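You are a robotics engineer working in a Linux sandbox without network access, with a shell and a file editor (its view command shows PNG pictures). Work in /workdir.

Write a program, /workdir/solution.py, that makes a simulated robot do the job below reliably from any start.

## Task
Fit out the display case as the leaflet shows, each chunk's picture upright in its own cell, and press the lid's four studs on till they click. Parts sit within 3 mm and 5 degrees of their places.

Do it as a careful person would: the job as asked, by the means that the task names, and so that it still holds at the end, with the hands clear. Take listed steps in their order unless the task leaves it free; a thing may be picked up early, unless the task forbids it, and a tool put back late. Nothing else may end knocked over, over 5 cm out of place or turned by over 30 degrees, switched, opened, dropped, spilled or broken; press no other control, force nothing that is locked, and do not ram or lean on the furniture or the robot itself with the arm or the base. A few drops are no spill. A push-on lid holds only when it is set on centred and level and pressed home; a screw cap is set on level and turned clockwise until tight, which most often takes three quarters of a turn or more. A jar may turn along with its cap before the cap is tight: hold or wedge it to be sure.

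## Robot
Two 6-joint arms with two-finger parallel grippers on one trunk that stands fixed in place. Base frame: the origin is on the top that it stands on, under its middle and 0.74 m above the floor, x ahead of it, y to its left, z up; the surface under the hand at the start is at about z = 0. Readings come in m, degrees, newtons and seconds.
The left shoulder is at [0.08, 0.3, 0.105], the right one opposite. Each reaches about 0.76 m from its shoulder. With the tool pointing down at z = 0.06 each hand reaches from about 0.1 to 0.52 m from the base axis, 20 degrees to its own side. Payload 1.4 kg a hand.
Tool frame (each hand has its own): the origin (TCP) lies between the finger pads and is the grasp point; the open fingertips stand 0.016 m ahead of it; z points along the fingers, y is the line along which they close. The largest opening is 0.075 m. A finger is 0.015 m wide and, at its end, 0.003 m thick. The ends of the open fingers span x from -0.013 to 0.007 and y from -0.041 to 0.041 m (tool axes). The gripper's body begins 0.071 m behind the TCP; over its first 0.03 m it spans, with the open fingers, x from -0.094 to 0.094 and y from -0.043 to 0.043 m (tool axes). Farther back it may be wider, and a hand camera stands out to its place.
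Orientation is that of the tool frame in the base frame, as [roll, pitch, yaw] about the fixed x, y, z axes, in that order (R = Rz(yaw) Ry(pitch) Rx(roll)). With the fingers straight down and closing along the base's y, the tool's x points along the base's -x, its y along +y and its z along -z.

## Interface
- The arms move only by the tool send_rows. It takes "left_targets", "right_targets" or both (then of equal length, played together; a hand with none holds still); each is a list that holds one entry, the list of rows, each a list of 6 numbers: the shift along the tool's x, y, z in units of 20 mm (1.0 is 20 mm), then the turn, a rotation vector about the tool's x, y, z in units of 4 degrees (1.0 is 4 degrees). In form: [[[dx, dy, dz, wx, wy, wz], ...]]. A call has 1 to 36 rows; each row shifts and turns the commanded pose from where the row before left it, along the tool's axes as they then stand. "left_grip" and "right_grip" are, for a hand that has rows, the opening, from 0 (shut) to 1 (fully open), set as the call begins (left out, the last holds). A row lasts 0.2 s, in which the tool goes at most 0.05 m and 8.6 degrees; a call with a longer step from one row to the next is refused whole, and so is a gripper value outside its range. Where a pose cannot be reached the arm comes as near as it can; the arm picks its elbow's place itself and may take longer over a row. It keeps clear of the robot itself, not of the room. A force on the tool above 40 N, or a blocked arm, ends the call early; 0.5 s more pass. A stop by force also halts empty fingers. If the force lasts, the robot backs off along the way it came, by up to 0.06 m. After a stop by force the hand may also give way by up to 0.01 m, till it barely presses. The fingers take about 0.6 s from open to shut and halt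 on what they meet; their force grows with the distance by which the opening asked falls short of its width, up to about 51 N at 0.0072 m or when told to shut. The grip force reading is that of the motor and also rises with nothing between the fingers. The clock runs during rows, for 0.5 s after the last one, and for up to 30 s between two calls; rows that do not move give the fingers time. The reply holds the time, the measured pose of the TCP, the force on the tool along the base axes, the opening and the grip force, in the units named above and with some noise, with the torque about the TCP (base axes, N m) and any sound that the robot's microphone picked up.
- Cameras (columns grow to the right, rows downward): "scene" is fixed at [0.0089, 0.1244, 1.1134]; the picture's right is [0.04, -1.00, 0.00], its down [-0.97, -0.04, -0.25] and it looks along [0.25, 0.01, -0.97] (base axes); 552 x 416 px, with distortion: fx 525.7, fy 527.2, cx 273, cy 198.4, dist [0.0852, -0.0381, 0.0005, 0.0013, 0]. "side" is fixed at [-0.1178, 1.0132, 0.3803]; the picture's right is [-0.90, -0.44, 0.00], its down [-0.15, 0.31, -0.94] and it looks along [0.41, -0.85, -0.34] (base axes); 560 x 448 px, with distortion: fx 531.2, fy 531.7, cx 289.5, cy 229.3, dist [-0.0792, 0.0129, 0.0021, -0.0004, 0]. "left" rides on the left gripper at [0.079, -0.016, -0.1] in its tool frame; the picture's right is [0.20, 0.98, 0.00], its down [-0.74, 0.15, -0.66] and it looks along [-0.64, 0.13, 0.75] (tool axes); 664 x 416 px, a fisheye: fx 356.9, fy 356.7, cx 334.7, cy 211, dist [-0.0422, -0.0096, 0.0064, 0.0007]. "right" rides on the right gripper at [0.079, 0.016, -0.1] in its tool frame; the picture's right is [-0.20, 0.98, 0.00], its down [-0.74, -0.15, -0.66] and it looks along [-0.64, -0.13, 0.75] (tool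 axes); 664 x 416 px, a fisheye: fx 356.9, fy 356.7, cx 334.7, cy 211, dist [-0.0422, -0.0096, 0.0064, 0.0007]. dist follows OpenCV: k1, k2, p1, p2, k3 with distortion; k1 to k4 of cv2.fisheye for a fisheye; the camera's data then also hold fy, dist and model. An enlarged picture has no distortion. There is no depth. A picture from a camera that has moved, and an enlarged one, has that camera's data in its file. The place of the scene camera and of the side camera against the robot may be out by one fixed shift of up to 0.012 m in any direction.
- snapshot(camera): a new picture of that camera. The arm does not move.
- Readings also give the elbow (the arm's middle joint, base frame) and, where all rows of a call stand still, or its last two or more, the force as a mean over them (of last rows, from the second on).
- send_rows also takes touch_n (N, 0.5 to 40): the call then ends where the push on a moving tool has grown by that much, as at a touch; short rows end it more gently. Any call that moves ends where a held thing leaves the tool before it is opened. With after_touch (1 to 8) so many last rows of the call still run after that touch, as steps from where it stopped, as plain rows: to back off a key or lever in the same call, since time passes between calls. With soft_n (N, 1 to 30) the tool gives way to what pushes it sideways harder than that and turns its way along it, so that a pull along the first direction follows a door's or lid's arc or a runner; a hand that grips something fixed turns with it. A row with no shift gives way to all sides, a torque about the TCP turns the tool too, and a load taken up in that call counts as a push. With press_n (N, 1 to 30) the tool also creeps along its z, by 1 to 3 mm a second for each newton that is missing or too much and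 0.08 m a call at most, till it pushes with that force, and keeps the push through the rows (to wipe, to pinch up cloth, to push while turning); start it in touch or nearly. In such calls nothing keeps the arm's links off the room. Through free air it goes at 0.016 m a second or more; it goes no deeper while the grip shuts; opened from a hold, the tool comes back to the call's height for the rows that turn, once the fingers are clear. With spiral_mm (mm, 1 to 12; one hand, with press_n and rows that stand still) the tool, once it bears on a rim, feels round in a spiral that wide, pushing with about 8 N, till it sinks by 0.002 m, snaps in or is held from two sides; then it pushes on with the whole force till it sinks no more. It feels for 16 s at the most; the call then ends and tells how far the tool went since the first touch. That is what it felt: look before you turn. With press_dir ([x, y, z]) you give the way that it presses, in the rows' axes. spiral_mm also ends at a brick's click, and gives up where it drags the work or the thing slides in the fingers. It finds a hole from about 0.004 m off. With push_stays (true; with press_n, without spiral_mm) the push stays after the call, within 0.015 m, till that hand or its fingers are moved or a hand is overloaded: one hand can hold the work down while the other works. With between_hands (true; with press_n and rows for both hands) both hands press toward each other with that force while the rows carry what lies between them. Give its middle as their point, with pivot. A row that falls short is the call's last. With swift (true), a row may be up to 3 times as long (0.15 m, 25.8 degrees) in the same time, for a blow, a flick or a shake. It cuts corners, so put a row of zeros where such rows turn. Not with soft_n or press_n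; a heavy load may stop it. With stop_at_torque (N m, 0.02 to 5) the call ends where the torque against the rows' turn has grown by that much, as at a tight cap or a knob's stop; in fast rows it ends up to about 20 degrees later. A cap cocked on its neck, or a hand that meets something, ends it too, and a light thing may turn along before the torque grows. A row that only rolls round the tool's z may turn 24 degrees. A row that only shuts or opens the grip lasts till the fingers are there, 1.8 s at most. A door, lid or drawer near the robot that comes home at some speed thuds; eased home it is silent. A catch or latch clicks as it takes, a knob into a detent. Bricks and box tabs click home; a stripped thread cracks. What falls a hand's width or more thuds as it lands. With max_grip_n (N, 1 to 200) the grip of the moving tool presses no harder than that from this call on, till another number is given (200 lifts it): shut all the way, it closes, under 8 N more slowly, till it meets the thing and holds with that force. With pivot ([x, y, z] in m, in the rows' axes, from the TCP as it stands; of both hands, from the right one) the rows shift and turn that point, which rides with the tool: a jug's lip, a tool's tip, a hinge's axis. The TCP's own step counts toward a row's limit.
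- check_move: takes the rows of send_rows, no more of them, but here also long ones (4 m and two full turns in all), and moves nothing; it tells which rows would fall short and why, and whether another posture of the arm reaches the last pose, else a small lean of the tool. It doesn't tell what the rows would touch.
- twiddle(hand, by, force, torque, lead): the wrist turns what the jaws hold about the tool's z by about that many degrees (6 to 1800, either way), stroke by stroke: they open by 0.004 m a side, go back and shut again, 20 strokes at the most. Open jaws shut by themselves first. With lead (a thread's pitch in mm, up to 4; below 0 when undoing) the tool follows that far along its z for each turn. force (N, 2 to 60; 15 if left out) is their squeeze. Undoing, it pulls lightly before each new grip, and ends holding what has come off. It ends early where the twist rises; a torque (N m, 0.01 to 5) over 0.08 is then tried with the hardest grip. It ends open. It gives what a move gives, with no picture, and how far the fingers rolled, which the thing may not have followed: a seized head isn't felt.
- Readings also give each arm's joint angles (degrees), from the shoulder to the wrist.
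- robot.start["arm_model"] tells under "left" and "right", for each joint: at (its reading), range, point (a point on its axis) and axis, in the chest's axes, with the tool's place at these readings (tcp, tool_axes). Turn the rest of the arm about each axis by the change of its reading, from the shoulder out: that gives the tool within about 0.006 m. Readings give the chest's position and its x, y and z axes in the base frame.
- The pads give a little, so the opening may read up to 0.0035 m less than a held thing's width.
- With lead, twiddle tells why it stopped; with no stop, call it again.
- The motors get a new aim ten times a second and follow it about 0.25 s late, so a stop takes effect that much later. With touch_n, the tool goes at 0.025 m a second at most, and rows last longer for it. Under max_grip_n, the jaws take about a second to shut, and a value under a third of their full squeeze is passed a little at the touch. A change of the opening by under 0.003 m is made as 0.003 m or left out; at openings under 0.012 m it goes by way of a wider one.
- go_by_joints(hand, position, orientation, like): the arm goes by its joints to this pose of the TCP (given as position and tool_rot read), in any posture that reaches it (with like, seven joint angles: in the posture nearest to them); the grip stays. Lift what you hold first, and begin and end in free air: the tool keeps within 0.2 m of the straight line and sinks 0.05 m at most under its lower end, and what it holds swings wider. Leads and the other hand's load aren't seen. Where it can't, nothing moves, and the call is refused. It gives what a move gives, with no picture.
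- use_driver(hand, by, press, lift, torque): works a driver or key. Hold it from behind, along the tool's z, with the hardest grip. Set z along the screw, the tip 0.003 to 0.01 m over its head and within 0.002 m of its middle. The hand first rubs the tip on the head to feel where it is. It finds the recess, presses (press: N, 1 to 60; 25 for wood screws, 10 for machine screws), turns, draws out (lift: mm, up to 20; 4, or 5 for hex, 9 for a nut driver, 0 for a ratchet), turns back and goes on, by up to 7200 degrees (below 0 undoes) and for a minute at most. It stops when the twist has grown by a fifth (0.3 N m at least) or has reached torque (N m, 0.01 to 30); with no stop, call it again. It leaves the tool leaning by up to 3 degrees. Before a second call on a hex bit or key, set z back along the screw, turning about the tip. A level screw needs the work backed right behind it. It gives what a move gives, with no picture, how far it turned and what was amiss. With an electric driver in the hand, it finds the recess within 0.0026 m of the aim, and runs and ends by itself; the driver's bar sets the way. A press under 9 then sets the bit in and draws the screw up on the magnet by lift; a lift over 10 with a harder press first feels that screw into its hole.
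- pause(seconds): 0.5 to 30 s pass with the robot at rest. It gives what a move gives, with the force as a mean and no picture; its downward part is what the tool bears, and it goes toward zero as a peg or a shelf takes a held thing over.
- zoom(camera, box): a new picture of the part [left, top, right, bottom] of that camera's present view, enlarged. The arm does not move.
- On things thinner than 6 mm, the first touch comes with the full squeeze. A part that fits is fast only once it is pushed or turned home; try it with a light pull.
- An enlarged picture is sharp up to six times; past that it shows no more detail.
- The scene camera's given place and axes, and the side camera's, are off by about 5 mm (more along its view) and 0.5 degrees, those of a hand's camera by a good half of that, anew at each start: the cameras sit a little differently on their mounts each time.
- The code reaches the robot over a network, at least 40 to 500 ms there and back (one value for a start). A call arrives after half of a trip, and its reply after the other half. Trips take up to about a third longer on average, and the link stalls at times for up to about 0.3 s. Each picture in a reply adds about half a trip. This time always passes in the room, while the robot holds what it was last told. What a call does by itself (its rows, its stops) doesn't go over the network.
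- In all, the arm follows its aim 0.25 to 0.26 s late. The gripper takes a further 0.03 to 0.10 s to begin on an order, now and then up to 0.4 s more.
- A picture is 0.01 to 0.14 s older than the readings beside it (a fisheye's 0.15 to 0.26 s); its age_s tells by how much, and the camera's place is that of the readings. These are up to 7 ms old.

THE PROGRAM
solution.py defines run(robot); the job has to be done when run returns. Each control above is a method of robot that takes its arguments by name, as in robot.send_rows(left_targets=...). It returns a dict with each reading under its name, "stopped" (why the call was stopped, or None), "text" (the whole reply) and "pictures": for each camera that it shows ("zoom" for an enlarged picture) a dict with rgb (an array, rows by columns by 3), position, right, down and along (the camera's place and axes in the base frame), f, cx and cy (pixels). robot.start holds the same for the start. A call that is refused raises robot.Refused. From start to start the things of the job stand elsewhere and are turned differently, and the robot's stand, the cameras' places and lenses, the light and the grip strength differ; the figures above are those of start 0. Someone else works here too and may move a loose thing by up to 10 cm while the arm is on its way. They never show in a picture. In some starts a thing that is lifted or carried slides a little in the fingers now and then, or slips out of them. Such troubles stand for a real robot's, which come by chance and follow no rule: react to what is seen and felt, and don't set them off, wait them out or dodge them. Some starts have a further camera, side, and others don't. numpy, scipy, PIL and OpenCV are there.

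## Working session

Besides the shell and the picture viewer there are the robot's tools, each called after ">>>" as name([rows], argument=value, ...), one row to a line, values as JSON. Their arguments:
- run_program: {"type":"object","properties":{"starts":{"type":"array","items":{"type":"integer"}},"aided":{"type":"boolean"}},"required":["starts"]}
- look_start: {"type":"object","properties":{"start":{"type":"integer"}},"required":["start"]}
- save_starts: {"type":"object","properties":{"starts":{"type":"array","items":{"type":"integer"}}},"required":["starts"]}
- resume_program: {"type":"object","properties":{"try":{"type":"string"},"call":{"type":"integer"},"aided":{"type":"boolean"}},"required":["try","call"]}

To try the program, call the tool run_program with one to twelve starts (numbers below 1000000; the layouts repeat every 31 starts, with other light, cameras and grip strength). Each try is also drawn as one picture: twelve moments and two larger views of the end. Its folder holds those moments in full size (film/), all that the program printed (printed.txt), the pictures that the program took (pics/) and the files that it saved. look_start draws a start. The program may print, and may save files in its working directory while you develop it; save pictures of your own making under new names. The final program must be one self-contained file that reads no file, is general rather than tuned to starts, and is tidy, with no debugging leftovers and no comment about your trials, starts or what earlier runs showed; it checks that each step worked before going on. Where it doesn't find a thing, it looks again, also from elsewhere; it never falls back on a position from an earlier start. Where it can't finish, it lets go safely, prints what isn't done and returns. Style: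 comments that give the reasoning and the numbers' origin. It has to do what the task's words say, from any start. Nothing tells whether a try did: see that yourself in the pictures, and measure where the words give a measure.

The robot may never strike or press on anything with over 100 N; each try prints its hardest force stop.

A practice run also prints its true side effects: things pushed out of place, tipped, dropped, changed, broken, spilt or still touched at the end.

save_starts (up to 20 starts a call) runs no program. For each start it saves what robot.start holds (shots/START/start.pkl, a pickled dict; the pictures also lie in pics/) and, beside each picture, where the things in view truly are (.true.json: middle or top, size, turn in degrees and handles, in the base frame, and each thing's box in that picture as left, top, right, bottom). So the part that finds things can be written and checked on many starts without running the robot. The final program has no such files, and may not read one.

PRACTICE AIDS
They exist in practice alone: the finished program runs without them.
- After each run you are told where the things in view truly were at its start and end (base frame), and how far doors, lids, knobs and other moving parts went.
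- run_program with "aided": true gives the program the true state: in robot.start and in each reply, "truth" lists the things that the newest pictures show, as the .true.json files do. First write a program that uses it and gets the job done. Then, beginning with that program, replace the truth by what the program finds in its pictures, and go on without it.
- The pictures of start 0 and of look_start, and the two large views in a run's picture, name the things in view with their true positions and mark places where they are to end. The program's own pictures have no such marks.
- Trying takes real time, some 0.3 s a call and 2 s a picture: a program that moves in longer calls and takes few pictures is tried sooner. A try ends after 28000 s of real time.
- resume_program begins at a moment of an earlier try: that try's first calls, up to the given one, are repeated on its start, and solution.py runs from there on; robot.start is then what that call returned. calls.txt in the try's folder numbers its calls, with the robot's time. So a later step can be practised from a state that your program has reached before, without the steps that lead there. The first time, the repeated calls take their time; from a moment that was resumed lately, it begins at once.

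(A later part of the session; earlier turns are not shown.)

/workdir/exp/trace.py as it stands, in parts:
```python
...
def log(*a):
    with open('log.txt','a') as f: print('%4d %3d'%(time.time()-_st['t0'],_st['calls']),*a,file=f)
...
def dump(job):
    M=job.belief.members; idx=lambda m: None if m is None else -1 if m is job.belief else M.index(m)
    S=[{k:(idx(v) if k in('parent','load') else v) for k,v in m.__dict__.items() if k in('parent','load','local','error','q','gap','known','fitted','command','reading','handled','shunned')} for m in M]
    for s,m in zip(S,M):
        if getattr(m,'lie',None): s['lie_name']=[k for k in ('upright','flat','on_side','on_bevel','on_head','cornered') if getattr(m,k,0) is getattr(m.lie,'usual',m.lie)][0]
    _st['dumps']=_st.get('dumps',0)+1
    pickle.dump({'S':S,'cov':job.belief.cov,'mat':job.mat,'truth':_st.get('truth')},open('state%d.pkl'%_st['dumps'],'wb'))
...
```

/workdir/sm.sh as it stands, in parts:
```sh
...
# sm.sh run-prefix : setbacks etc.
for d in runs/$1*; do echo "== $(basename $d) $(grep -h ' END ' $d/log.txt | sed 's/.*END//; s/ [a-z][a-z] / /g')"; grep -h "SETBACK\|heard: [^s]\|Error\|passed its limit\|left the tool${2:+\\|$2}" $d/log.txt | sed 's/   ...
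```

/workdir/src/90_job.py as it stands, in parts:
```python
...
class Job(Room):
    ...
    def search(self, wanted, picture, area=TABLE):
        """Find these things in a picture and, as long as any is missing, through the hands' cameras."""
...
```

```bash
cd /workdir && cat > pa.py <<'E'
import glob,re,sys,numpy as np
np.set_printoptions(precision=2,suppress=True,linewidth=170)
vec=lambda s:np.array(s.split(),float)
R=[]
for pre in sys.argv[1:]:
  for f in sorted(glob.glob(f'runs/{pre}_*/log.txt')):
    D={};lu=dn=None;n=0;jump=None;prev=None
    for l in open(f):
        if ' plan ' in l: n=0; m=re.search(r'tilt (\S+)',l); tilt=float(m.group(1))
        m=re.search(r'send . \d+ (\{.*\}) \[([^\]]*)\] F \[([^\]]*)\]',l)
        if m:
            p=vec(m.group(2))
            if 'grip' in m.group(1) and ' 5 {' in l: jump=p-prev; Fb=F
            prev=p; F=vec(m.group(3).replace(',',' '))
        m=re.search(r' line up \[(.*?)\]',l)
        if m: lu=vec(m.group(1))
        m=re.search(r' down \[(.*?)\]',l)
        if m: dn=vec(m.group(1)); n+=1
        m=re.search(r'LEFT (\w+) chunk \[(.*?)\].*TRUE \[(.*?)\]',l)
        if m: D[m.group(1)]=d=dict(run=f[5:-8],c=m.group(1),lu=lu,dn=dn,n=n,left=vec(m.group(2)),true=vec(m.group(3)),ins=[],jump=jump,F=Fb,tilt=tilt); R.append(d)
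        m=re.search(r'inspected (\w+) chunk \[(.*)\]',l)
        if m and m.group(1) in D: D[m.group(1)]['ins'].append(vec(m.group(2)))
def show(name,V):
    V=np.array(V)[:,:2]; print(name.ljust(14),len(V),'mean',V.mean(0),'r pct 50/75/90/97/100',np.percentile(np.hypot(*V.T),[50,75,90,97,100]))
show('lineup',[r['lu'] for r in R]); show('down',[r['dn'] for r in R]); show('down-lu',[r['dn']-r['lu'] for r in R]); show('left',[r['left'] for r in R]); show('left-down',[r['left']-r['dn'] for r in R])
show('true',[r['true'] for r in R]); show('true-left',[r['true'][:2]-r['left'][:2] for r in R]); show('true-down',[r['true'][:2]-r['dn'][:2] for r in R]); show('jump',[r['jump'] for r in R])
S=[r for r in R if len(r['ins'])>=3]
show('ins0',[r['ins'][0] for r in S]);show('ins0-left',[r['ins'][0]-r['left'] for r in S]);show('ins1-ins0',[r['ins'][1]-r['ins'][0] for r in S]);show('ins2-ins1',[r['ins'][-1]-r['ins'][-2] for r in S]);show('ins2',[r['ins'][-1] for r in S])
print('downs',np.bincount([r['n'] for r in R]))
for c in sorted({r['c'] for r in R}): print(c,'true-left',np.mean([r['true'][:2]-r['left'][:2] for r in R if r['c']==c],0),'ins0-left',np.mean([(r['ins'][0]-r['left'])[:2] for r in S if r['c']==c],0),'true',np.mean([r['true'][:2] for r in R if r['c']==c],0))
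import pickle; pickle.dump(R,open('pa.pkl','wb'))
E
python pa.py 052 062 064; grep -n "LEFT" -B12 -A3 exp/trace.py | cut -c1-220 | head -40
```

```text
lineup         289 mean [-0.01  0.02] r pct 50/75/90/97/100 [0.65 0.87 1.03 1.17 1.3 ]
down           289 mean [-0.04 -0.02] r pct 50/75/90/97/100 [0.83 1.08 1.28 1.46 2.22]
down-lu        289 mean [-0.03 -0.04] r pct 50/75/90/97/100 [0.59 0.9  1.14 1.52 2.19]
left           289 mean [-0.02 -0.08] r pct 50/75/90/97/100 [0.91 1.2  1.52 1.82 2.38]
left-down      289 mean [ 0.02 -0.06] r pct 50/75/90/97/100 [0.33 0.53 0.78 1.2  1.91]
true           289 mean [0.02 0.31] r pct 50/75/90/97/100 [1.03 1.6  2.   2.49 3.4 ]
true-left      289 mean [0.05 0.39] r pct 50/75/90/97/100 [0.76 1.06 1.27 1.59 2.14]
true-down      289 mean [0.06 0.33] r pct 50/75/90/97/100 [0.82 1.15 1.55 1.95 3.31]
jump           289 mean [-0.09  0.02] r pct 50/75/90/97/100 [0.32 0.51 0.79 1.09 1.8 ]
ins0           189 mean [-0.16 -0.13] r pct 50/75/90/97/100 [0.92 1.26 1.56 2.03 2.36]
ins0-left      189 mean [-0.06 -0.02] r pct 50/75/90/97/100 [0.35 0.49 0.7  0.95 1.69]
ins1-ins0      189 mean [-0.01  0.  ] r pct 50/75/90/97/100 [0.26 0.36 0.51 0.69 1.21]
ins2-ins1      189 mean [0.01 0.11] r pct 50/75/90/97/100 [0.33 0.57 0.92 1.47 5.66]
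ins2           189 mean [-0.16 -0.02] r pct 50/75/90/97/100 [1.   1.38 1.74 2.55 4.56]
downs [  0 223  46  20]
black true-left [0.13 0.61] ins0-left [-0.02  0.09] true [0.19 0.72]
blue true-left [-0.09  0.28] ins0-left [-0.07 -0.15] true [-0.07  0.13]
green true-left [0.17 0.55] ins0-left [-0.04  0.14] true [0.14 0.15]
orange true-left [0.05 0.29] ins0-left [-0.04  0.03] true [0.1  0.13]
pink true-left [-0.23  0.27] ins0-left [-0.12 -0.11] true [-0.28  0.42]
purple true-left [-0.18  0.32] ins0-left [-0.16  0.01] true [-0.14  0.15]
red true-left [0.39 0.43] ins0-left [ 0.06 -0.07] true [0.26 0.6 ]
yellow true-left [0.12 0.37] ins0-left [-0.11 -0.05] true [-0.02  0.14]
27-        job,m=a; d=dict(m.__dict__); d['rgb']=np.clip(m.rgb,0,255).astype('uint8')
28-        pickle.dump({'start':job.robot.start,'q':[x.q for x in job.arms],'mos':d,'mat':job.mat},open('over.pkl','wb'))
29-    elif kind=='setback':
30-        dump(a[1])
31-        import traceback; log('SETBACK#%d'%_st['dumps'],a[0],'@',' '.join(f.name for f in traceback.extract_tb(__import__('sys').exc_info()[2])[1:]))
32-    elif kind=='left':
33-        job,part,seat=a; t=''
34-        c=tr('disp'); key=part.name[:5] if part not in job.studs+[job.lid] else 'press' if part in job.studs else 'clear'
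35-        key='red' if key.startswith('red') else key
36-        if c and tr(key):
37-            C=standing(*c[0][0][:2],c[0][1]*DEG)@inverse(job.case.T)@part.site.T@seat; b=min(tr(key),key=lambda x:length(x[0]-C[:3,3]))
38-            t='TRUE %s yaw %.0f tilt %s'%((carry(inverse(C),b[0])/MM).round(1),(b[1]-yaw_of(C)/DEG+90)%180-90,b[2])
39:        log('LEFT',part.name,(as_six(inverse(seat)@inverse(part.site.T)@part.T)/U_).round(1),'max %.1f'%(np.abs(job.off_seat(part,seat)).max()/MM),t)
40-    elif kind=='found':
41-        job,t=a
42-        if t.handled: log('FOUND',t.name,[k for k in ('upright','flat','on_side','on_bevel','on_head','cornered') if getattr(t,k,0) is getattr(t.lie,'usual',t.lie)],carry(t.T,t.shape.middle)/MM,'z',t.T[:3,2],'x',t.T[:
```

```bash
cd /workdir && for d in runs/06[34]*; do awk '/plan stud/{s=1} s && / send /{if(j){print FILENAME; print "   " pp; print "   " p; print "   " j; print "   " $0; j=""} pp=p; p=$0} s && /JOLT/{j=$0}' $d/log.txt | sed 's/  */ /g; s/gap [0-9.]*//; s/stopped in.*//' | cut -c1-150; done; grep -n "class Chunk" -A42 src/40_models.py | cut -d- -f2- | cut -c1-170
```

```text
runs/063_start122/log.txt
 566 244 send l 15 {'press_n': 3} [275.8 349.7 61.7] F [0.26, -0.02, 1.65]  
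 571 245 send l 7 {} [275.9 349.7 61.5] F [0.57, -0.22, 7.83]  
 576 245 JOLT {dis[1,1],pur[2,0],cle[1,1],st-+[0,1]}
 576 246 send l 7 {} [276.5 348.8 60.5] F [-0.87, -0.55, 19.82]  
runs/064_start117/log.txt
 1152 527 send l 4 {} [371.5 116.9 70.9] F [0.8, -0.32, 0.11]  
 1159 528 send l 15 {'press_n': 3} [372.7 116.7 62.7] F [0.45, -0.14, 2.69]  
 1165 528 JOLT {dis[-1,0],lon[1,0],sho+0[1,0],red[0,-1],yel[-1,0],pin[1,0],gre[1,0],pur[1,0],st-+[0,-1],st++[-1,0]}
 1165 529 send l 7 {} [373.1 116.4 62.3] F [0.47, 0.17, 8.68]  
runs/064_start122/log.txt
 1104 518 send l 15 {} [276.7 349.7 69.4] F [0.1, -0.4, 0.6]  
 1107 521 send l 4 {} [276.6 350.8 66.8] F [0.23, -0.1, 0.08]  
 1115 521 JOLT {dis[-1,-1],lon[-1,-1],sho+1[-1,0],sho-1[0,-1],sho+0[-1,-1],yel[0,-1],blu[0,-1],pin[-1,-1],bla[-1,0],cle[-1,0],st-+[0,-1]}
 1115 522 send l 15 {'press_n': 3} [276.8 350.9 60.9] F [0.23, 0.05, 1.88]  
runs/064_start138/log.txt
 1109 535 send l 15 {'press_n': 3} [118.7 153.1 61.8] F [-0.05, -0.22, 1.05]  
 1112 536 send l 7 {} [119.2 153.2 61.3] F [-0.83, 0.57, 10.83]  
 1115 536 JOLT {dis[0,-1],lon[1,0],sho-1[0,-1],sho+0[0,-1],pur[1,0],cle[0,-1],st-+[0,-1]}
 1115 537 send l 7 {} [118.2 152.8 60.9] F [-0.07, 0.07, 14.0]  
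158:class Chunk(Shape):
    """A lump of stone. Its outline is irregular, so it is known by the picture on its flat top."""

    HALF, FINE = 15, 10         # the drawing reaches 15 mm each way, with 10 pixels to the millimetre
    smear = 0.5

    def __init__(self, colour):
        super().__init__([(np.vstack([circle(MM, z, 12) * [18, 16, 1] for z in (0, CHUNK_HEIGHT)]), HIDING)],
                         berth=3 * MM)
        self.colour, (paint, symbol) = colour, CHUNKS[colour]
        white, dark, n = (210, 185, 165), (42, 34, 30), 2 * self.HALF * self.FINE
        image = np.full((n, n, 3), paint, np.uint8)

        def draw(points, fill, pen):
            corners = [np.int32((np.array(points) * self.FINE + n / 2 - 0.5) * 16)]
            cv2.fillPoly(image, corners, fill, cv2.LINE_AA, 4)
            if pen:
                cv2.polylines(image, corners, True, dark, pen, cv2.LINE_AA, 4)

        draw(symbol, white, 8)
        if colour in ("yellow", "green"):
            draw(ring(24, 3.2), CHUNKS["orange" if colour == "yellow" else "yellow"][0], 8)
        if colour == "pink":
            for end in ring(8, 8.6)[[0, 3, 4, 5]]:
                draw([end, (0, SYMBOL_Y)], dark, 11)
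        self.dark_bar = colour in ("yellow", "pink", "orange")
        draw(rectangle(7, 0.7, 0)[:, :2] + [0, BAR_Y], dark if self.dark_bar else white, 0)
        self.image = image.astype(np.float32)

    def drawing(self, xy, blur):
        """The picture's log colours at points of the top, as a camera sees them that blurs by so much."""
        image = np.log(cv2.GaussianBlur(self.image, (0, 0), blur / MM * self.FINE) + 10)
        at = ((xy[..., :2] / MM + self.HALF) * self.FINE - 0.5).astype(np.float32)
        return cv2.remap(image, at.reshape(len(at), -1, 2), None, cv2.INTER_LINEAR,
                         borderMode=cv2.BORDER_REPLICATE).reshape(xy.shape[:-1] + (3,))

    def blur_in(self, picture, T):
        return 0.35 * MM + 0.9 * length(T[:3, 3]) / picture.focal[0]

    def search(self, picture, T, reach, turns):
        """The pose in the plane of T, within reach of it and at one of these turns, that matches best."""
        pitch, half = 0.7 * MM, 17
        view = level_grid(half + int(reach / pitch) + 1, pitch, CHUNK_HEIGHT)
```

```bash
cd /workdir && ls src && wc -l src/* && cat src/90_job*
```

```text
00_head.py
10_geom.py
20_picture.py
30_shapes.py
40_models.py
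45_find.py
50_kin.py
55_hand.py
60_belief.py
65_arm.py
70_room.py
80_parts.py
90_job.py
     9 src/00_head.py
   105 src/10_geom.py
    83 src/20_picture.py
   216 src/30_shapes.py
   274 src/40_models.py
   170 src/45_find.py
    61 src/50_kin.py
    70 src/55_hand.py
    89 src/60_belief.py
   221 src/65_arm.py
   475 src/70_room.py
   254 src/80_parts.py
   818 src/90_job.py
  2845 total
# ---------------------------------------------------------------- the job

DETOUR = 2.5        # the cost of putting a part down and taking it anew; a hand tilted by 22 degrees costs 1
BEARS = 9           # newtons; an upward force on a hand beyond this is more than its joints' friction

# How a divider is threaded in: one end is dipped and rubbed till it finds its slot; pushed to that slot's back, it sets
# the other end right. Key rows: number, shift lengthwise, each end's height over the rim (mm), how widely each is rubbed.
THREADING = np.array([(0, 0, 6, 6, 0, 0), (4, 2.5, 2, 12, 0, 0), (9, 2.5, -2, 9, 0.3, 0), (15, 2.5, -3, 8, 1, 0),
                      (24, 2.5, -4, 7, 1, 0), (28, 2, -7, 6, 0.3, 0), (35, -3, -7, 6, 0.3, 0), (38, -3.5, -7, 2, 0, 0),
                      (43, -4, -7, -2, 0, 0.3), (49, -4, -7, -3, 0, 1), (58, -4, -7, -4, 0, 1), (64, -1, -8, -8, 0, 0)])


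class Job(Room):
    def __init__(self, robot):
        super().__init__(robot)
        self.case = case = Case(self.belief, "case", None)
        self.leaflet, self.rack = Leaflet(self.belief, "leaflet", LEAFLET), Rack(self.belief, "rack", None)
        self.dividers = [LongDivider("long divider", case, pose(FLOOR * UP), self.rack, RACK_SEATS[0])]
        self.dividers += [ShortDivider(f"short divider {k}", case, standing(x * CELL_PITCH, 0, np.pi / 2, FLOOR),
                                       self.rack, RACK_SEATS[k]) for k, x in enumerate((0, -1, 1), 1)]
        self.chunks = [ChunkPart(colour, case, standing((k % 4 - 1.5) * CELL_PITCH, (0.5 - k // 4) * ROW_PITCH, 0, FLOOR))
                       for k, colour in enumerate(CHUNKS)]
        self.lid = LidPart("lid", case, pose(RIM * UP))
        self.studs = [Stud(f"stud {k}", Pin(case, place), pose(LID_THICKNESS * UP)) for k, place in enumerate(PINS, 1)]
        self.parts = self.dividers + self.chunks + [self.lid] + self.studs      # in the leaflet's order
        self.regroup()
        self.things = [self.case, self.leaflet, self.rack] + self.parts
        self.front_known = False

    def regroup(self):
        """A divider that is not being dealt with counts as a part of the rack or case that it stands in."""
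        for holder, shape in (self.rack, rack_shape), (self.case, case_shape):
            holder.shape = shape([(d.shape, d.local) for d in self.dividers if d.parent is holder and not d.known])

    # ---- finding things

    def survey(self):
        picture = self.overview()
        self.search([thing for thing in self.things if thing not in self.dividers], picture)
        if self.case.known:
            self.read_nameplate(picture)

    def search(self, wanted, picture, area=TABLE):
        """Find these things in a picture and, as long as any is missing, through the hands' cameras."""
        unseen = from_above(picture, 0, 0.03, np.clip(area, *self.mat))[0].reshape(-1, 3)
        for _ in range(15):
            wanted = [thing for thing in wanted if not self.find(thing, picture, area)]
            if not wanted or not len(unseen):
                break
            picture, shown = self.look_from_elsewhere(unseen)
            if picture is None:
                break
            self.take_bearings(picture, wanted)
            unseen = unseen[~shown]
        return not wanted

    def take_bearings(self, picture, missing):
        """A hand's camera may be degrees off. The known things in its view set it right, lest they be taken for missing ones."""
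        for thing in [self.case, self.rack] + self.chunks + self.studs:
            if thing.known and thing.parent is self.belief and thing not in missing:
                picture.T, points = self.cameras[picture.camera].T, carry(thing.T, thing.shape.spread_points(1, 0.03))
                covered = self.hidden(picture.camera, points, self.solids([thing], self.arms))
                if (picture.inside(picture.pixel(points), 20) & ~covered).mean() > (0.3 if thing is self.case else 0.7):
                    self.measure(thing, picture, spread(0.2 * MM, 0))

    def read_nameplate(self, picture):
        """Settle which long side is the front, if either shows well: the brass plate is yellower than the wood beside it."""
        picture.T, eye = self.cameras[picture.camera].T, (inverse(self.case.T) @ picture.T)[:3, 3]
        side = np.sign(eye[1])
        x = np.r_[np.arange(-38, 39, 2), np.arange(55, 94, 2), np.arange(-93, -54, 2)]
        points = carry(self.case.T, box(x, [72 * side], (14, 17, 20)))
        uv = picture.pixel(points)
        shows = picture.inside(uv) & ~self.hidden(picture.camera, points, self.solids([self.case], self.arms))
        plate = np.repeat(np.abs(x) < 45, 3)
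        if unit(eye - [0, 0.072 * side, 0])[1] * side < 0.3 or min(shows[plate].mean(), shows[~plate].mean()) < 0.3:
            return
        blue = tint(picture.sample(uv))[:, 1]
        yellower = np.median(blue[shows & ~plate]) - np.median(blue[shows & plate])
        trace("nameplate", picture.camera, side, yellower)
        self.front_known = yellower > 0.25 or abs(yellower) < 0.08
        if self.front_known and (yellower > 0.25) == (side > 0):
            self.case.local = self.case.local @ HALF_TURN
            self.belief.loosen(self.case, np.zeros((6, 6)), [-1, -1, 1, -1, -1, 1])

    def find_front(self):
        points = box(range(-75, 76, 15), (-72, 72), (17,))
        for _ in range(4):
            if self.front_known:
                return
            picture, shown = self.look_from_elsewhere(carry(self.case.T, points), np.outer(np.sign(points[:, 1]), self.case.T[:3, 1]))
            if picture is None:
                break
            if self.track(self.case, picture):
                self.read_nameplate(picture)
                points = points[~shown]
            else:
                self.find_again(self.case)
        if not self.front_known:
            raise Setback("the nameplate was not seen")

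    def track(self, thing, picture):
        """Measure a thing where it is expected, or else a good way around there."""
        slacks = (spread([size, size, 0], [0, 0, size / thing.shape.radius]) for size in (0.3 * MM, 8 * MM))
        return self.measure(thing, picture, *(in_own_axes(thing.T, slack) for slack in slacks))

    def find_again(self, thing):
        """Look for a thing that is not where it was: nearby first, then all over the table."""
        near = thing.surroundings()
        corners = block(near[:, 0], near[:, 1], (0, 0.04))
        for arm in self.arms:
            if not arm.load:
                self.park(arm, np.vstack([circle(share * (0.15 + thing.reach), 0) for share in (0.1, 0.25, 0.4, 0.6, 1)]) + thing.T[:3, 3])
        if not self.search([thing], self.close_up("scene", corners), near) and not self.search([thing], self.sharp_scene()):
            thing.handled = thing in self.parts         # something may have knocked it over
            raise Setback(f"the {thing.name} was not found")

    def sight(self, thing, picture):
        """Measure a thing on the table from the hand. If it has been moved, find it and have the step planned anew."""
        expected = thing.T
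        if not self.track(thing, picture) and not self.find(thing, picture, thing.surroundings()):
            self.find_again(thing)
            raise Setback(f"the {thing.name} was not where it had been")
        self.expect(thing, expected)

    def expect(self, thing, T):
        change = apart(T, thing.T)
        if length(change[:3]) > 0.025 or length(change[3:]) > 25 * DEG:
            raise Setback(f"the {thing.name} was not where it had been")

    # ---- choosing hand and grip

    def rate(self, part, arm, T, rise, gap):
        """For each of these tool poses, the cost of holding the part there and of getting there from above."""
        cost = arm.strain(T) + arm.strain(over(T, rise)) + arm.strain(shifted(T, rise * UP)) / 9
        able = np.flatnonzero(np.isfinite(cost))
        checks = [(T, 0.3 * MM, 3 * MM), (over(T, rise), 3 * MM, 0.02)]
        if isinstance(part.lie, Cornered):      # a little higher, the table no longer counts as the nearest thing
            checks.append((shifted(T, 0.01 * UP), 0, 0.011))
        for poses, least, plenty in checks if len(able) else ():
            room = self.clearance(arm, joints_for(arm.side, poses[able]), gap, without=[part], beside=[])
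            cost[able] += np.where(room > least, 2 * np.maximum(1 - room / plenty, 0) ** 2, np.inf)
        return cost

    def rise_of(self, part):
        return part.depth if part.handled else 0.02 if part.shape.radius > 0.05 else 0.004

    def seat_costs(self, part):
        """For each hand and each grip on the upright part, the cost of bringing it to its seat."""
        lie, costs = part.upright, []
        for arm in self.arms:
            seats = [part.seat] if part in self.studs else part.seats
            each = np.array([self.rate(part, arm, part.site.T @ seat @ lie.grips, part.depth, lie.width[1] + MM) for seat in seats])
            if part in self.studs:      # round, so any grip at the same tilt serves for all
                each = np.tile(each.reshape(len(part.seats), -1), len(part.seats))
            costs.append(each.min(0) + part.fitting_costs)
        return np.array(costs)

    def onward_costs(self, part):
        """For each hand and each grip on a part as it lies, the cost of going on from there."""
        if isinstance(part.lie, Cornered):
            return np.zeros((2, len(part.lie.grips)))
        if isinstance(part.lie, Tipped):
            return np.array([[0 if part.lie.can_roll(grip) else np.inf for grip in part.lie.grips]] * 2)
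        seating = self.seat_costs(part)
        if part.lie is part.upright:
            return seating
        passing = [(taking_over(grip, part.upright.grips) + part.upright.costs).min() for grip in part.lie.grips]
        return passing + np.minimum(seating.min(1, keepdims=True)[::-1], DETOUR)        # the other hand then fits it

    def plan(self, part, aside):
        """The hand, grip and opening to take a part with and, if it is to go aside or cannot well go on from there,
        the pose on the table to bring it to first: from there it is taken anew, by either hand. None if no grip fits."""
        best, least = None, np.inf
        for lie, opening, cost in part.ways_to_take():
            if cost < least:
                taking = np.array([self.rate(part, arm, part.T @ lie.grips, self.rise_of(part), opening) for arm in self.arms]) + lie.costs
                if cost + taking.min() < least:
                    best, least = (lie, opening, taking), cost + taking.min()
        if not best:
            return None
        lie, opening, taking = best
        part.lie = lie
        onward = self.onward_costs(part)
        direct = taking + (np.inf if aside else onward)
        relay = direct.min() > taking.min() + DETOUR and self.relay(
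            part, (lie.T @ lie.grips, taking), (lie.T @ lie.grips, onward + lie.costs), direct.min() - DETOUR)
        if not relay and np.isinf(direct.min()):
            raise Setback(f"no hand can bring the {part.name} any further")
        k, g, spot = relay or (*np.unravel_index(direct.argmin(), direct.shape), None)
        trace("plan", part.name, "at", part.T[:3, 3], "taking %.2f direct %.2f" % (taking[k, g], direct.min()), self.arms[k].side, "tilt %.0f" % (180 - lean_of(part.T @ lie.grips[g]) / DEG), None if spot is None else spot[:2, 3])
        return self.arms[k], lie.grips[g], opening, spot @ lie.T if relay else None

    def relay(self, part, leaving, retaking, bound=np.inf):
        """The cheapest hand, grip and spot on the mat to leave a part at for taking it anew, if any is under the bound.
        Each of the two is given as tool poses over the spot, and their costs so far for each hand."""
        if np.isinf(leaving[1].min() + retaking[1].min()):
            return None
        spots, crowding = self.free_spots(part)
        rough, best = crowding.copy(), None
        for grips, costs in leaving, retaking:
            useful = costs < costs.min() + 1.0
            rough += np.hstack([arm.strain(spots[:, None] @ grips[some]) + cost[some]
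                                for arm, some, cost in zip(self.arms, useful, costs)]).min(1)
        for count, s in enumerate(np.argsort(rough)[:150]):
            if rough[s] >= bound or (count > 8 and bound < rough[s] + 0.5):
                break
            first, second = (costs + [self.rate(part, arm, spots[s] @ grips, 0.02, part.lie.opening) for arm in self.arms]
                             for grips, costs in (leaving, retaking))
            if first.min() + second.min() + crowding[s] < bound:
                bound, best = first.min() + second.min() + crowding[s], (*np.unravel_index(first.argmin(), first.shape), spots[s])
        return best

    def free_spots(self, part):
        """Poses on the mat where a part could be put down, and a cost for being near other things or far off."""
        turns = range(0, 360, 30) if part not in self.studs else range(0, 360, 45)
        spots = np.array([standing(x, y, yaw * DEG) for x in np.arange(0.15, 0.5, 0.035)
                          for y in np.arange(-0.49, 0.6, 0.035) for yaw in turns])
        way = np.linalg.norm(spots[:, None, :2, 3] - [part.T[:2, 3], self.case.T[:2, 3]], axis=2)
        foot = np.unique((carry(part.lie.T, part.shape.spread_points(1, 0.035)) * [1, 1, 0]).round(6), axis=0) + 2 * MM * UP
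        points = foot @ spots[:, :3, :3].transpose(0, 2, 1) + spots[:, None, :3, 3]
        room = np.minimum(points[..., :2] - self.mat[0], self.mat[1] - points[..., :2]).min((1, 2))
        for shape, T in self.solids([part]):
            near = (room > 0.02) & (np.linalg.norm(spots[:, :3, 3] - carry(T, shape.middle), axis=1) < shape.radius + part.shape.radius + 0.05)
            room[near] = np.minimum(room[near], shape.clearance(T, points[near]).min(1))
        free = room > 0.02
        return spots[free], (np.maximum(1 - room / 0.05, 0) + 0.5 * way.sum(1))[free]

    # ---- taking, handing over and putting down

    def take(self, arm, part, grip, opening):
        lie, rise = part.lie, self.rise_of(part)
        self.travel(arm, joints_for(arm.side, over(part.T @ grip, rise)), opening)
        self.sight_part(arm, part)
        # A second look with the fingertips just above the part leaves only a short way to go blind.
        T = part.T @ grip
        clear = carry(lie.T, part.shape.corners)[:, 2].max() + 8 * MM - ((lie.T @ grip)[2, 3] - 0.016)
< truncated lines 265-549 >
...             return self.press(arm, 12)
            self.level(arm, seat @ pose((0, 6 * MM, DIVIDER_HEIGHT)))
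        raise Setback(f"the {divider.name} did not go down into its slots")

    def level(self, arm, rest):
        """Press a divider that may have tipped in the fingers down just beside its seat, where it comes to lie level."""
        part = arm.load
        sunk = max(-self.height_over(part, rest), 0) + 5 * MM
        arm.move(shifted(arm.T, 2 * sunk * UP), self.tool_at(part, rest, sunk), step=0.008)
        self.press(arm, 6, [arm.command] * 12)
        part.loosen([MM, 0, 2 * MM], [0, 6 * DEG, 0])
        trace("level", as_six(inverse(rest) @ inverse(self.case.T) @ part.T) / U_)
        part.assume(part.site, rest, [0.1, 0.1, 0.3 * MM], [1.0, 0.1 * DEG, 1.0])
        arm.move(shifted(arm.T, 6 * MM * UP))

    def set_in(self, arm, seat):
        """Lower a chunk into its cell. If it drifts as it touches down, aim off by that and try again."""
        part, drift = arm.load, np.zeros(3)
        arm.move(self.tool_at(part, seat, part.depth))
        self.see_both(arm)
        arm.move(self.tool_at(part, seat, part.depth), self.tool_at(part, seat, 6 * MM))
        for _ in range(3):
            self.line_up(arm, shifted(seat, -drift), 2.5 * MM, 1 * MM)
            self.press(arm, 2)
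            if abs(self.height_over(part, seat)) > 6 * MM:
                break
            part.loosen([0, 0, MM], 0)          # the floor tells its height better than the size of its picture does
            part.assume(self.case, seat, [0.1, 0.1, 0.2 * MM], 1.0)
            self.see_both(arm)
            off = self.off_seat(part, seat) * [1, 1, 0]
            trace("down", as_six(inverse(seat) @ inverse(part.site.T) @ part.T) / U_)
            if np.abs(off).max() < 1.3 * MM:
                return
            drift += 0.6 * off.mean(0)
        if np.abs(self.off_seat(part, seat)).max() > 3 * MM:
            raise Setback(f"the {part.name} did not come down on its place")

    def lay_on(self, arm, seat):
        """Rub the lid about on the pins till its holes find them, whereupon the hand carries its weight again.
        It is then only lowered to the rim: rubbed or pressed there, it would jolt the case under the loose chunks."""
        for size in np.array([1.5, 2, 2.5, 3.5]) * MM:
            self.line_up(arm, seat, PIN_TOP - RIM + 6 * MM, 1.2 * MM)
            arm.move(self.tool_at(self.lid, seat, PIN_TOP - RIM + 2 * MM), free=False)
            arm.send(self.wiggle(arm, size, 36, sink=8 * MM))
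            trace("shallow", as_six(inverse(seat) @ inverse(self.case.T) @ self.lid.T) / U_)
            if arm.bearing < 0.3:
                drop = (1.5 * MM - self.height_over(self.lid, seat)) * UP
                arm.send(arm.commands_near([shifted(arm.T, min(k / 5, 1) * drop) for k in range(1, 8)]))
            trace("pressed", as_six(inverse(seat) @ inverse(self.case.T) @ self.lid.T) / U_)
            if self.height_over(self.lid, seat) > 3.3 * MM:     # with one end stuck on top of its pins, it would be 6 mm
                self.press(arm, 1, self.wiggle(arm, 1.5 * MM, 18))
            self.see_both(arm)
            trace("after wiggle", as_six(inverse(seat) @ inverse(self.case.T) @ self.lid.T) / U_)
            if self.height_over(self.lid, seat) < 3.3 * MM:
                return
            arm.move(shifted(arm.T, 0.02 * UP), step=0.008)     # higher up, the sheet's edges stand out against the mat again
            self.see_both(arm)
        raise Setback("the lid did not go down over its pins")

    def has_clicked(self, part):
        """The studs go on in their order, so the clicks heard so far tell which are home."""
        return part in self.studs[:max(sum(arm.clicks for arm in self.arms), 0)]

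    def push_till_click(self, arm, stud, forces):
        start, pin = arm.T, stud.site.T[:3, 3]
        for force in forces:
            skidded = length(apart(start, arm.T)[:3]) > 9 * MM
            if not (skidded or self.has_clicked(stud)):
                arm.lean_on(pin, force)
                trace("leant", force, apart(start, arm.T) / U_, arm.felt[3:])
        if arm.bearing > 28:        # easing off begins with a last little push
            arm.lean_on(pin, 22)
        arm.ease_off()
        trace("eased", apart(start, arm.T) / U_, arm.felt[3:])

    def slip_on(self, arm, seat, radius):
        """Set a stud down at its pin, and then round about, till it slips over it and so stands 5 mm lower than on top.
        It is lifted in between, since rubbing it about would drag the case from under the loose chunks."""
        stud, top, drift = arm.load, PIN_JUT, np.zeros(3)
        arm.move(self.tool_at(stud, seat, 0.028))
        self.see_both(arm)
        eye = (inverse(stud.site.T) @ arm.camera.T)[:3, 3]
        for k, aside in enumerate([0, 0, *circle(radius, 0, round(4.5 * radius / MM))]):
            # If the pin's top is met higher than it seemed to be, it lies nearer along the camera's line of sight.
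            aim = aside + (top - PIN_JUT) * eye / eye[2]
            self.line_up(arm, shifted(seat, aim - drift), PIN_JUT + 4.5 * MM, 0.5 * MM)
            arm.move(self.tool_at(stud, shifted(seat, aim - drift), PIN_JUT + 1.5 * MM), free=False)
            self.press(arm, 3, [arm.command] * 12)
            off = self.off_seat(stud, seat).mean(0)
            trace("touch", off / MM, "aim", aim / MM, k)
            if off[2] < top - 3 * MM or self.has_clicked(stud):
                return True
            top = max(top, off[2]) if k else off[2]
            drift += (off - aim) * [1, 1, 0] / (k + 1)      # the wrist's friction makes the hand come down askew
        return False

    def click_on(self, arm, seat):
        if not any(self.slip_on(arm, seat, radius * MM) for radius in (1.3, 2.4)):
            raise Setback(f"the {arm.load.name} did not go over its pin")
        self.push_till_click(arm, arm.load, (11, 17, 22, 26, 28))       # any harder, it slides in the fingers

    def press_home(self, stud):
        """Press a stud that needs more than a grip can give with the shut fingertips, as upright as may be."""
        tools = stud.site.T @ stud.seat @ stud.lie.grips
        costs = np.array([self.rate(stud, arm, tools, stud.depth, 0) for arm in self.arms]) + 2.5 * stud.lie.costs + stud.fitting_costs
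        k, g = np.unravel_index(costs.argmin(), costs.shape)
        if np.isinf(costs[k, g]):
            stud.fitted = False
            raise Setback(f"no hand can press the {stud.name}")
        arm, R = self.arms[k], tools[g, :3, :3]
        # Their lowest edge goes on the stud's middle. Leaning by over 17 degrees it would skid off, so then
        # their end faces go on the stud's rim.
        low = np.clip(-60 * R[2, 0], -4.5, 4.5)
        tip = np.array([0.5 + low, 0, 15.5] if abs(R[2, 0]) < 0.3 else [0.75 - low, 0, 17.5]) * MM

        def tool(height):
            return pose(carry(stud.site.T @ stud.seat, (0.016 + height) * UP) - R @ tip, R)

        self.travel(arm, joints_for(arm.side, tool(0.03)), 0)
        self.sight_part(arm, stud)
        if length(apart(stud.site.T, stud.T)[:2]) > 8 * MM or stud.lie is not stud.upright:
            stud.fitted = False
            raise Setback(f"the {stud.name} is not on its pin")
        for _ in range(2):
            arm.settle(tool(9 * MM))
            self.sight(self.case, self.picture(arm.side))
        self.press(arm, 4)
        trace("thumb", apart(tool(0), arm.T) / U_)
        if length(apart(tool(2 * MM), arm.T)[:3]) < 7 * MM:
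            self.push_till_click(arm, stud, (12, 20, 26, 31, 35))       # the robot stops at 40 N
        arm.move(shifted(arm.T, 0.03 * UP))
        if not self.has_clicked(stud):
            arm.shunned.append(joints_for(arm.side, tools[g]))
            raise Setback(f"the {stud.name} did not click")

    def lid_is_down(self, picture, seat):
        """From above its height shows poorly, so see whether it fits better down on the rim or up on the pins."""
        fits = []
        for height, slack in (0, 1.5 * MM), (PIN_TOP - RIM, 8 * MM):
            cov = spread([slack, slack, MM], [0.5 * DEG, 0.5 * DEG, slack / 0.2])
            self.lid.reset(self.case, shifted(seat, height * UP), cov)
            fits.append(self.fit(self.lid, picture, cov))
        down, up = fits
        return down.share > 0.55 and down.count > up.count

    def check_seated(self, arm, part, seat):
        picture = self.picture(arm.side)
        self.sight(self.case, picture)
        if part is self.lid:
            sits = self.lid_is_down(picture, seat)
        else:       # the hand has felt a divider or stud go home, so a poor view of them is no cause for doubt
            seen = self.track(part, picture) or part not in self.chunks
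            sits = self.has_clicked(part) or (seen and (np.abs(self.off_seat(part, seat)) < part.tolerance).all())
        trace("left", self, part, seat)
        if not sits:
            raise Setback(f"the {part.name} does not sit in its place")

    def place(self, part):
        if part in self.dividers and part.parent is self.rack:
            part.known = True
            self.regroup()
        arm = self.fetch(part)
        if part is self.lid:                # its edges show well only against the bare mat
            self.see_load(arm, self.picture(arm.side))
        seat = self.bring(arm)
        if part in self.dividers:
            self.slot_in(arm, seat)
        elif part in self.chunks:
            self.set_in(arm, seat)
        elif part is self.lid:
            self.lay_on(arm, seat)
        else:
            self.click_on(arm, seat)
        self.let_go(arm)
        self.check_seated(arm, part, seat)
        part.fitted = True
        if part not in self.chunks:         # its seat holds it more exactly than it can be seen
            part.reset(part.site, seat, spread([0.3 * MM, 0.3 * MM, 2 * MM if part in self.studs else 0], 0.2 * DEG))
        if part in self.dividers:
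            part.known = False
            self.regroup()

    def inspect_chunks(self):
        """Look the chunks over; one that has strayed from its place no longer counts as fitted. The limits are the task's
        3 mm and 5 degrees less my error of measuring and, while the lid is off, less a little for what is yet to come."""
        unseen, limit = list(self.chunks), (2.7 if self.lid.fitted else 2.4) * MM
        for _ in range(3):
            picture, shown = self.look_from_elsewhere(np.array([carry(chunk.T, CHUNK_HEIGHT * UP) for chunk in unseen]))
            if picture is None:
                return
            self.sight(self.case, picture)
            for chunk in list(itertools.compress(unseen, shown)):
                chunk.loosen([2 * MM, 2 * MM, 0], [0, 0, 2 * DEG])
                if self.track(chunk, picture):
                    unseen.remove(chunk)
                    off = apart(chunk.seat, chunk.local)
                    trace("inspected", chunk.name, off / U_)
                    chunk.fitted = length(off[:2]) < limit and abs(off[5]) < 4.5 * DEG
                elif not self.lid.fitted:       # through the lid, glare may hide it
                    chunk.fitted = False
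            if not unseen:
                return

    def lift_lid(self):
        for _ in range(8):
            if self.lid.parent in self.arms:
                self.set_aside(self.lid.parent)
            if not self.lid.known:
                self.find_again(self.lid)
            if self.lid.T[2, 3] < 5 * MM:
                return
            self.take_up(self.lid, aside=True)
        raise Setback("the lid could not be put aside")

    def close_case(self):
        """The chunks stand loose, and a jolt as the lid goes on may shift them. So they are looked over before and after."""
        for attempt in range(4):
            if attempt:
                self.persist(self.lift_lid)
            self.persist(self.inspect_chunks)
            for part in self.chunks + [self.lid]:
                self.persist(self.install, part)
            self.persist(self.inspect_chunks)
            if all(chunk.fitted for chunk in self.chunks):
                return

    def install(self, part):
        part.fitted &= part.parent is part.site         # unless it has been found elsewhere since
        if not part.fitted and not self.has_clicked(part):
            self.place(part)
        if part in self.studs and not self.has_clicked(part):
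            self.press_home(part)

    # ---- getting over setbacks

    def back_off(self):
        """Raise the hands, and note if one has lost what it held."""
        for arm in self.arms:
            if arm.has_lost_load():
                arm.load.rest_at(standing(*arm.load.T[:2, 3]), 0.1, 1.0, arm.load.upright)
                arm.load.known, arm.load = False, None
            if arm.T[2, 3] < CARRY_HEIGHT - 0.02:
                with contextlib.suppress(Setback):
                    arm.withdraw(0.03)

    def persist(self, step, *args):
        """Try a step again after each setback; after every second one, with the part gripped anew."""
        for attempt in range(16):
            try:
                if attempt:
                    self.back_off()
                for arm in self.arms:
                    if arm.load and attempt % 2 == 0:
                        self.set_aside(arm)
                return step(*args)
            except (Setback, self.robot.Refused) as setback:
                reason = str(setback)
                trace("setback", reason, self)
        raise Setback(reason)

    def work(self):
        self.calibrate_scene_camera(self.lenses["scene"])
        for arm in self.arms:
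            self.calibrate_camera(arm)
        self.persist(self.survey)
        self.persist(self.find_front)
        for part in self.dividers + self.chunks:
            self.persist(self.install, part)
        self.close_case()
        for stud in self.studs:
            self.persist(self.install, stud)
        self.persist(self.inspect_chunks)

    def finish(self):
        """Let go of anything still held, fold the arms away, and tell what is left to do."""
        for arm in self.arms:
            with contextlib.suppress(Setback):
                self.persist(self.park, arm)
            if arm.load:        # no spot was found for it, so it is lowered gently onto whatever is below
                for _ in range(4):
                    self.press(arm, 2, [arm.command] * 30)
                arm.grip(arm.load.lie.opening)
                arm.load = None
                self.back_off()
        return [part.name for part in self.parts if not (self.has_clicked(part) if part in self.studs else part.fitted)]


def run(robot):
    job = Job(robot)
    try:
        job.work()
    except Setback as setback:
        print(f"Giving up: {setback}.")
        job.back_off()
    undone = job.finish()
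    print("Not fitted: " + ", ".join(undone) if undone else "The display case is fitted out and its studs have clicked.")
```

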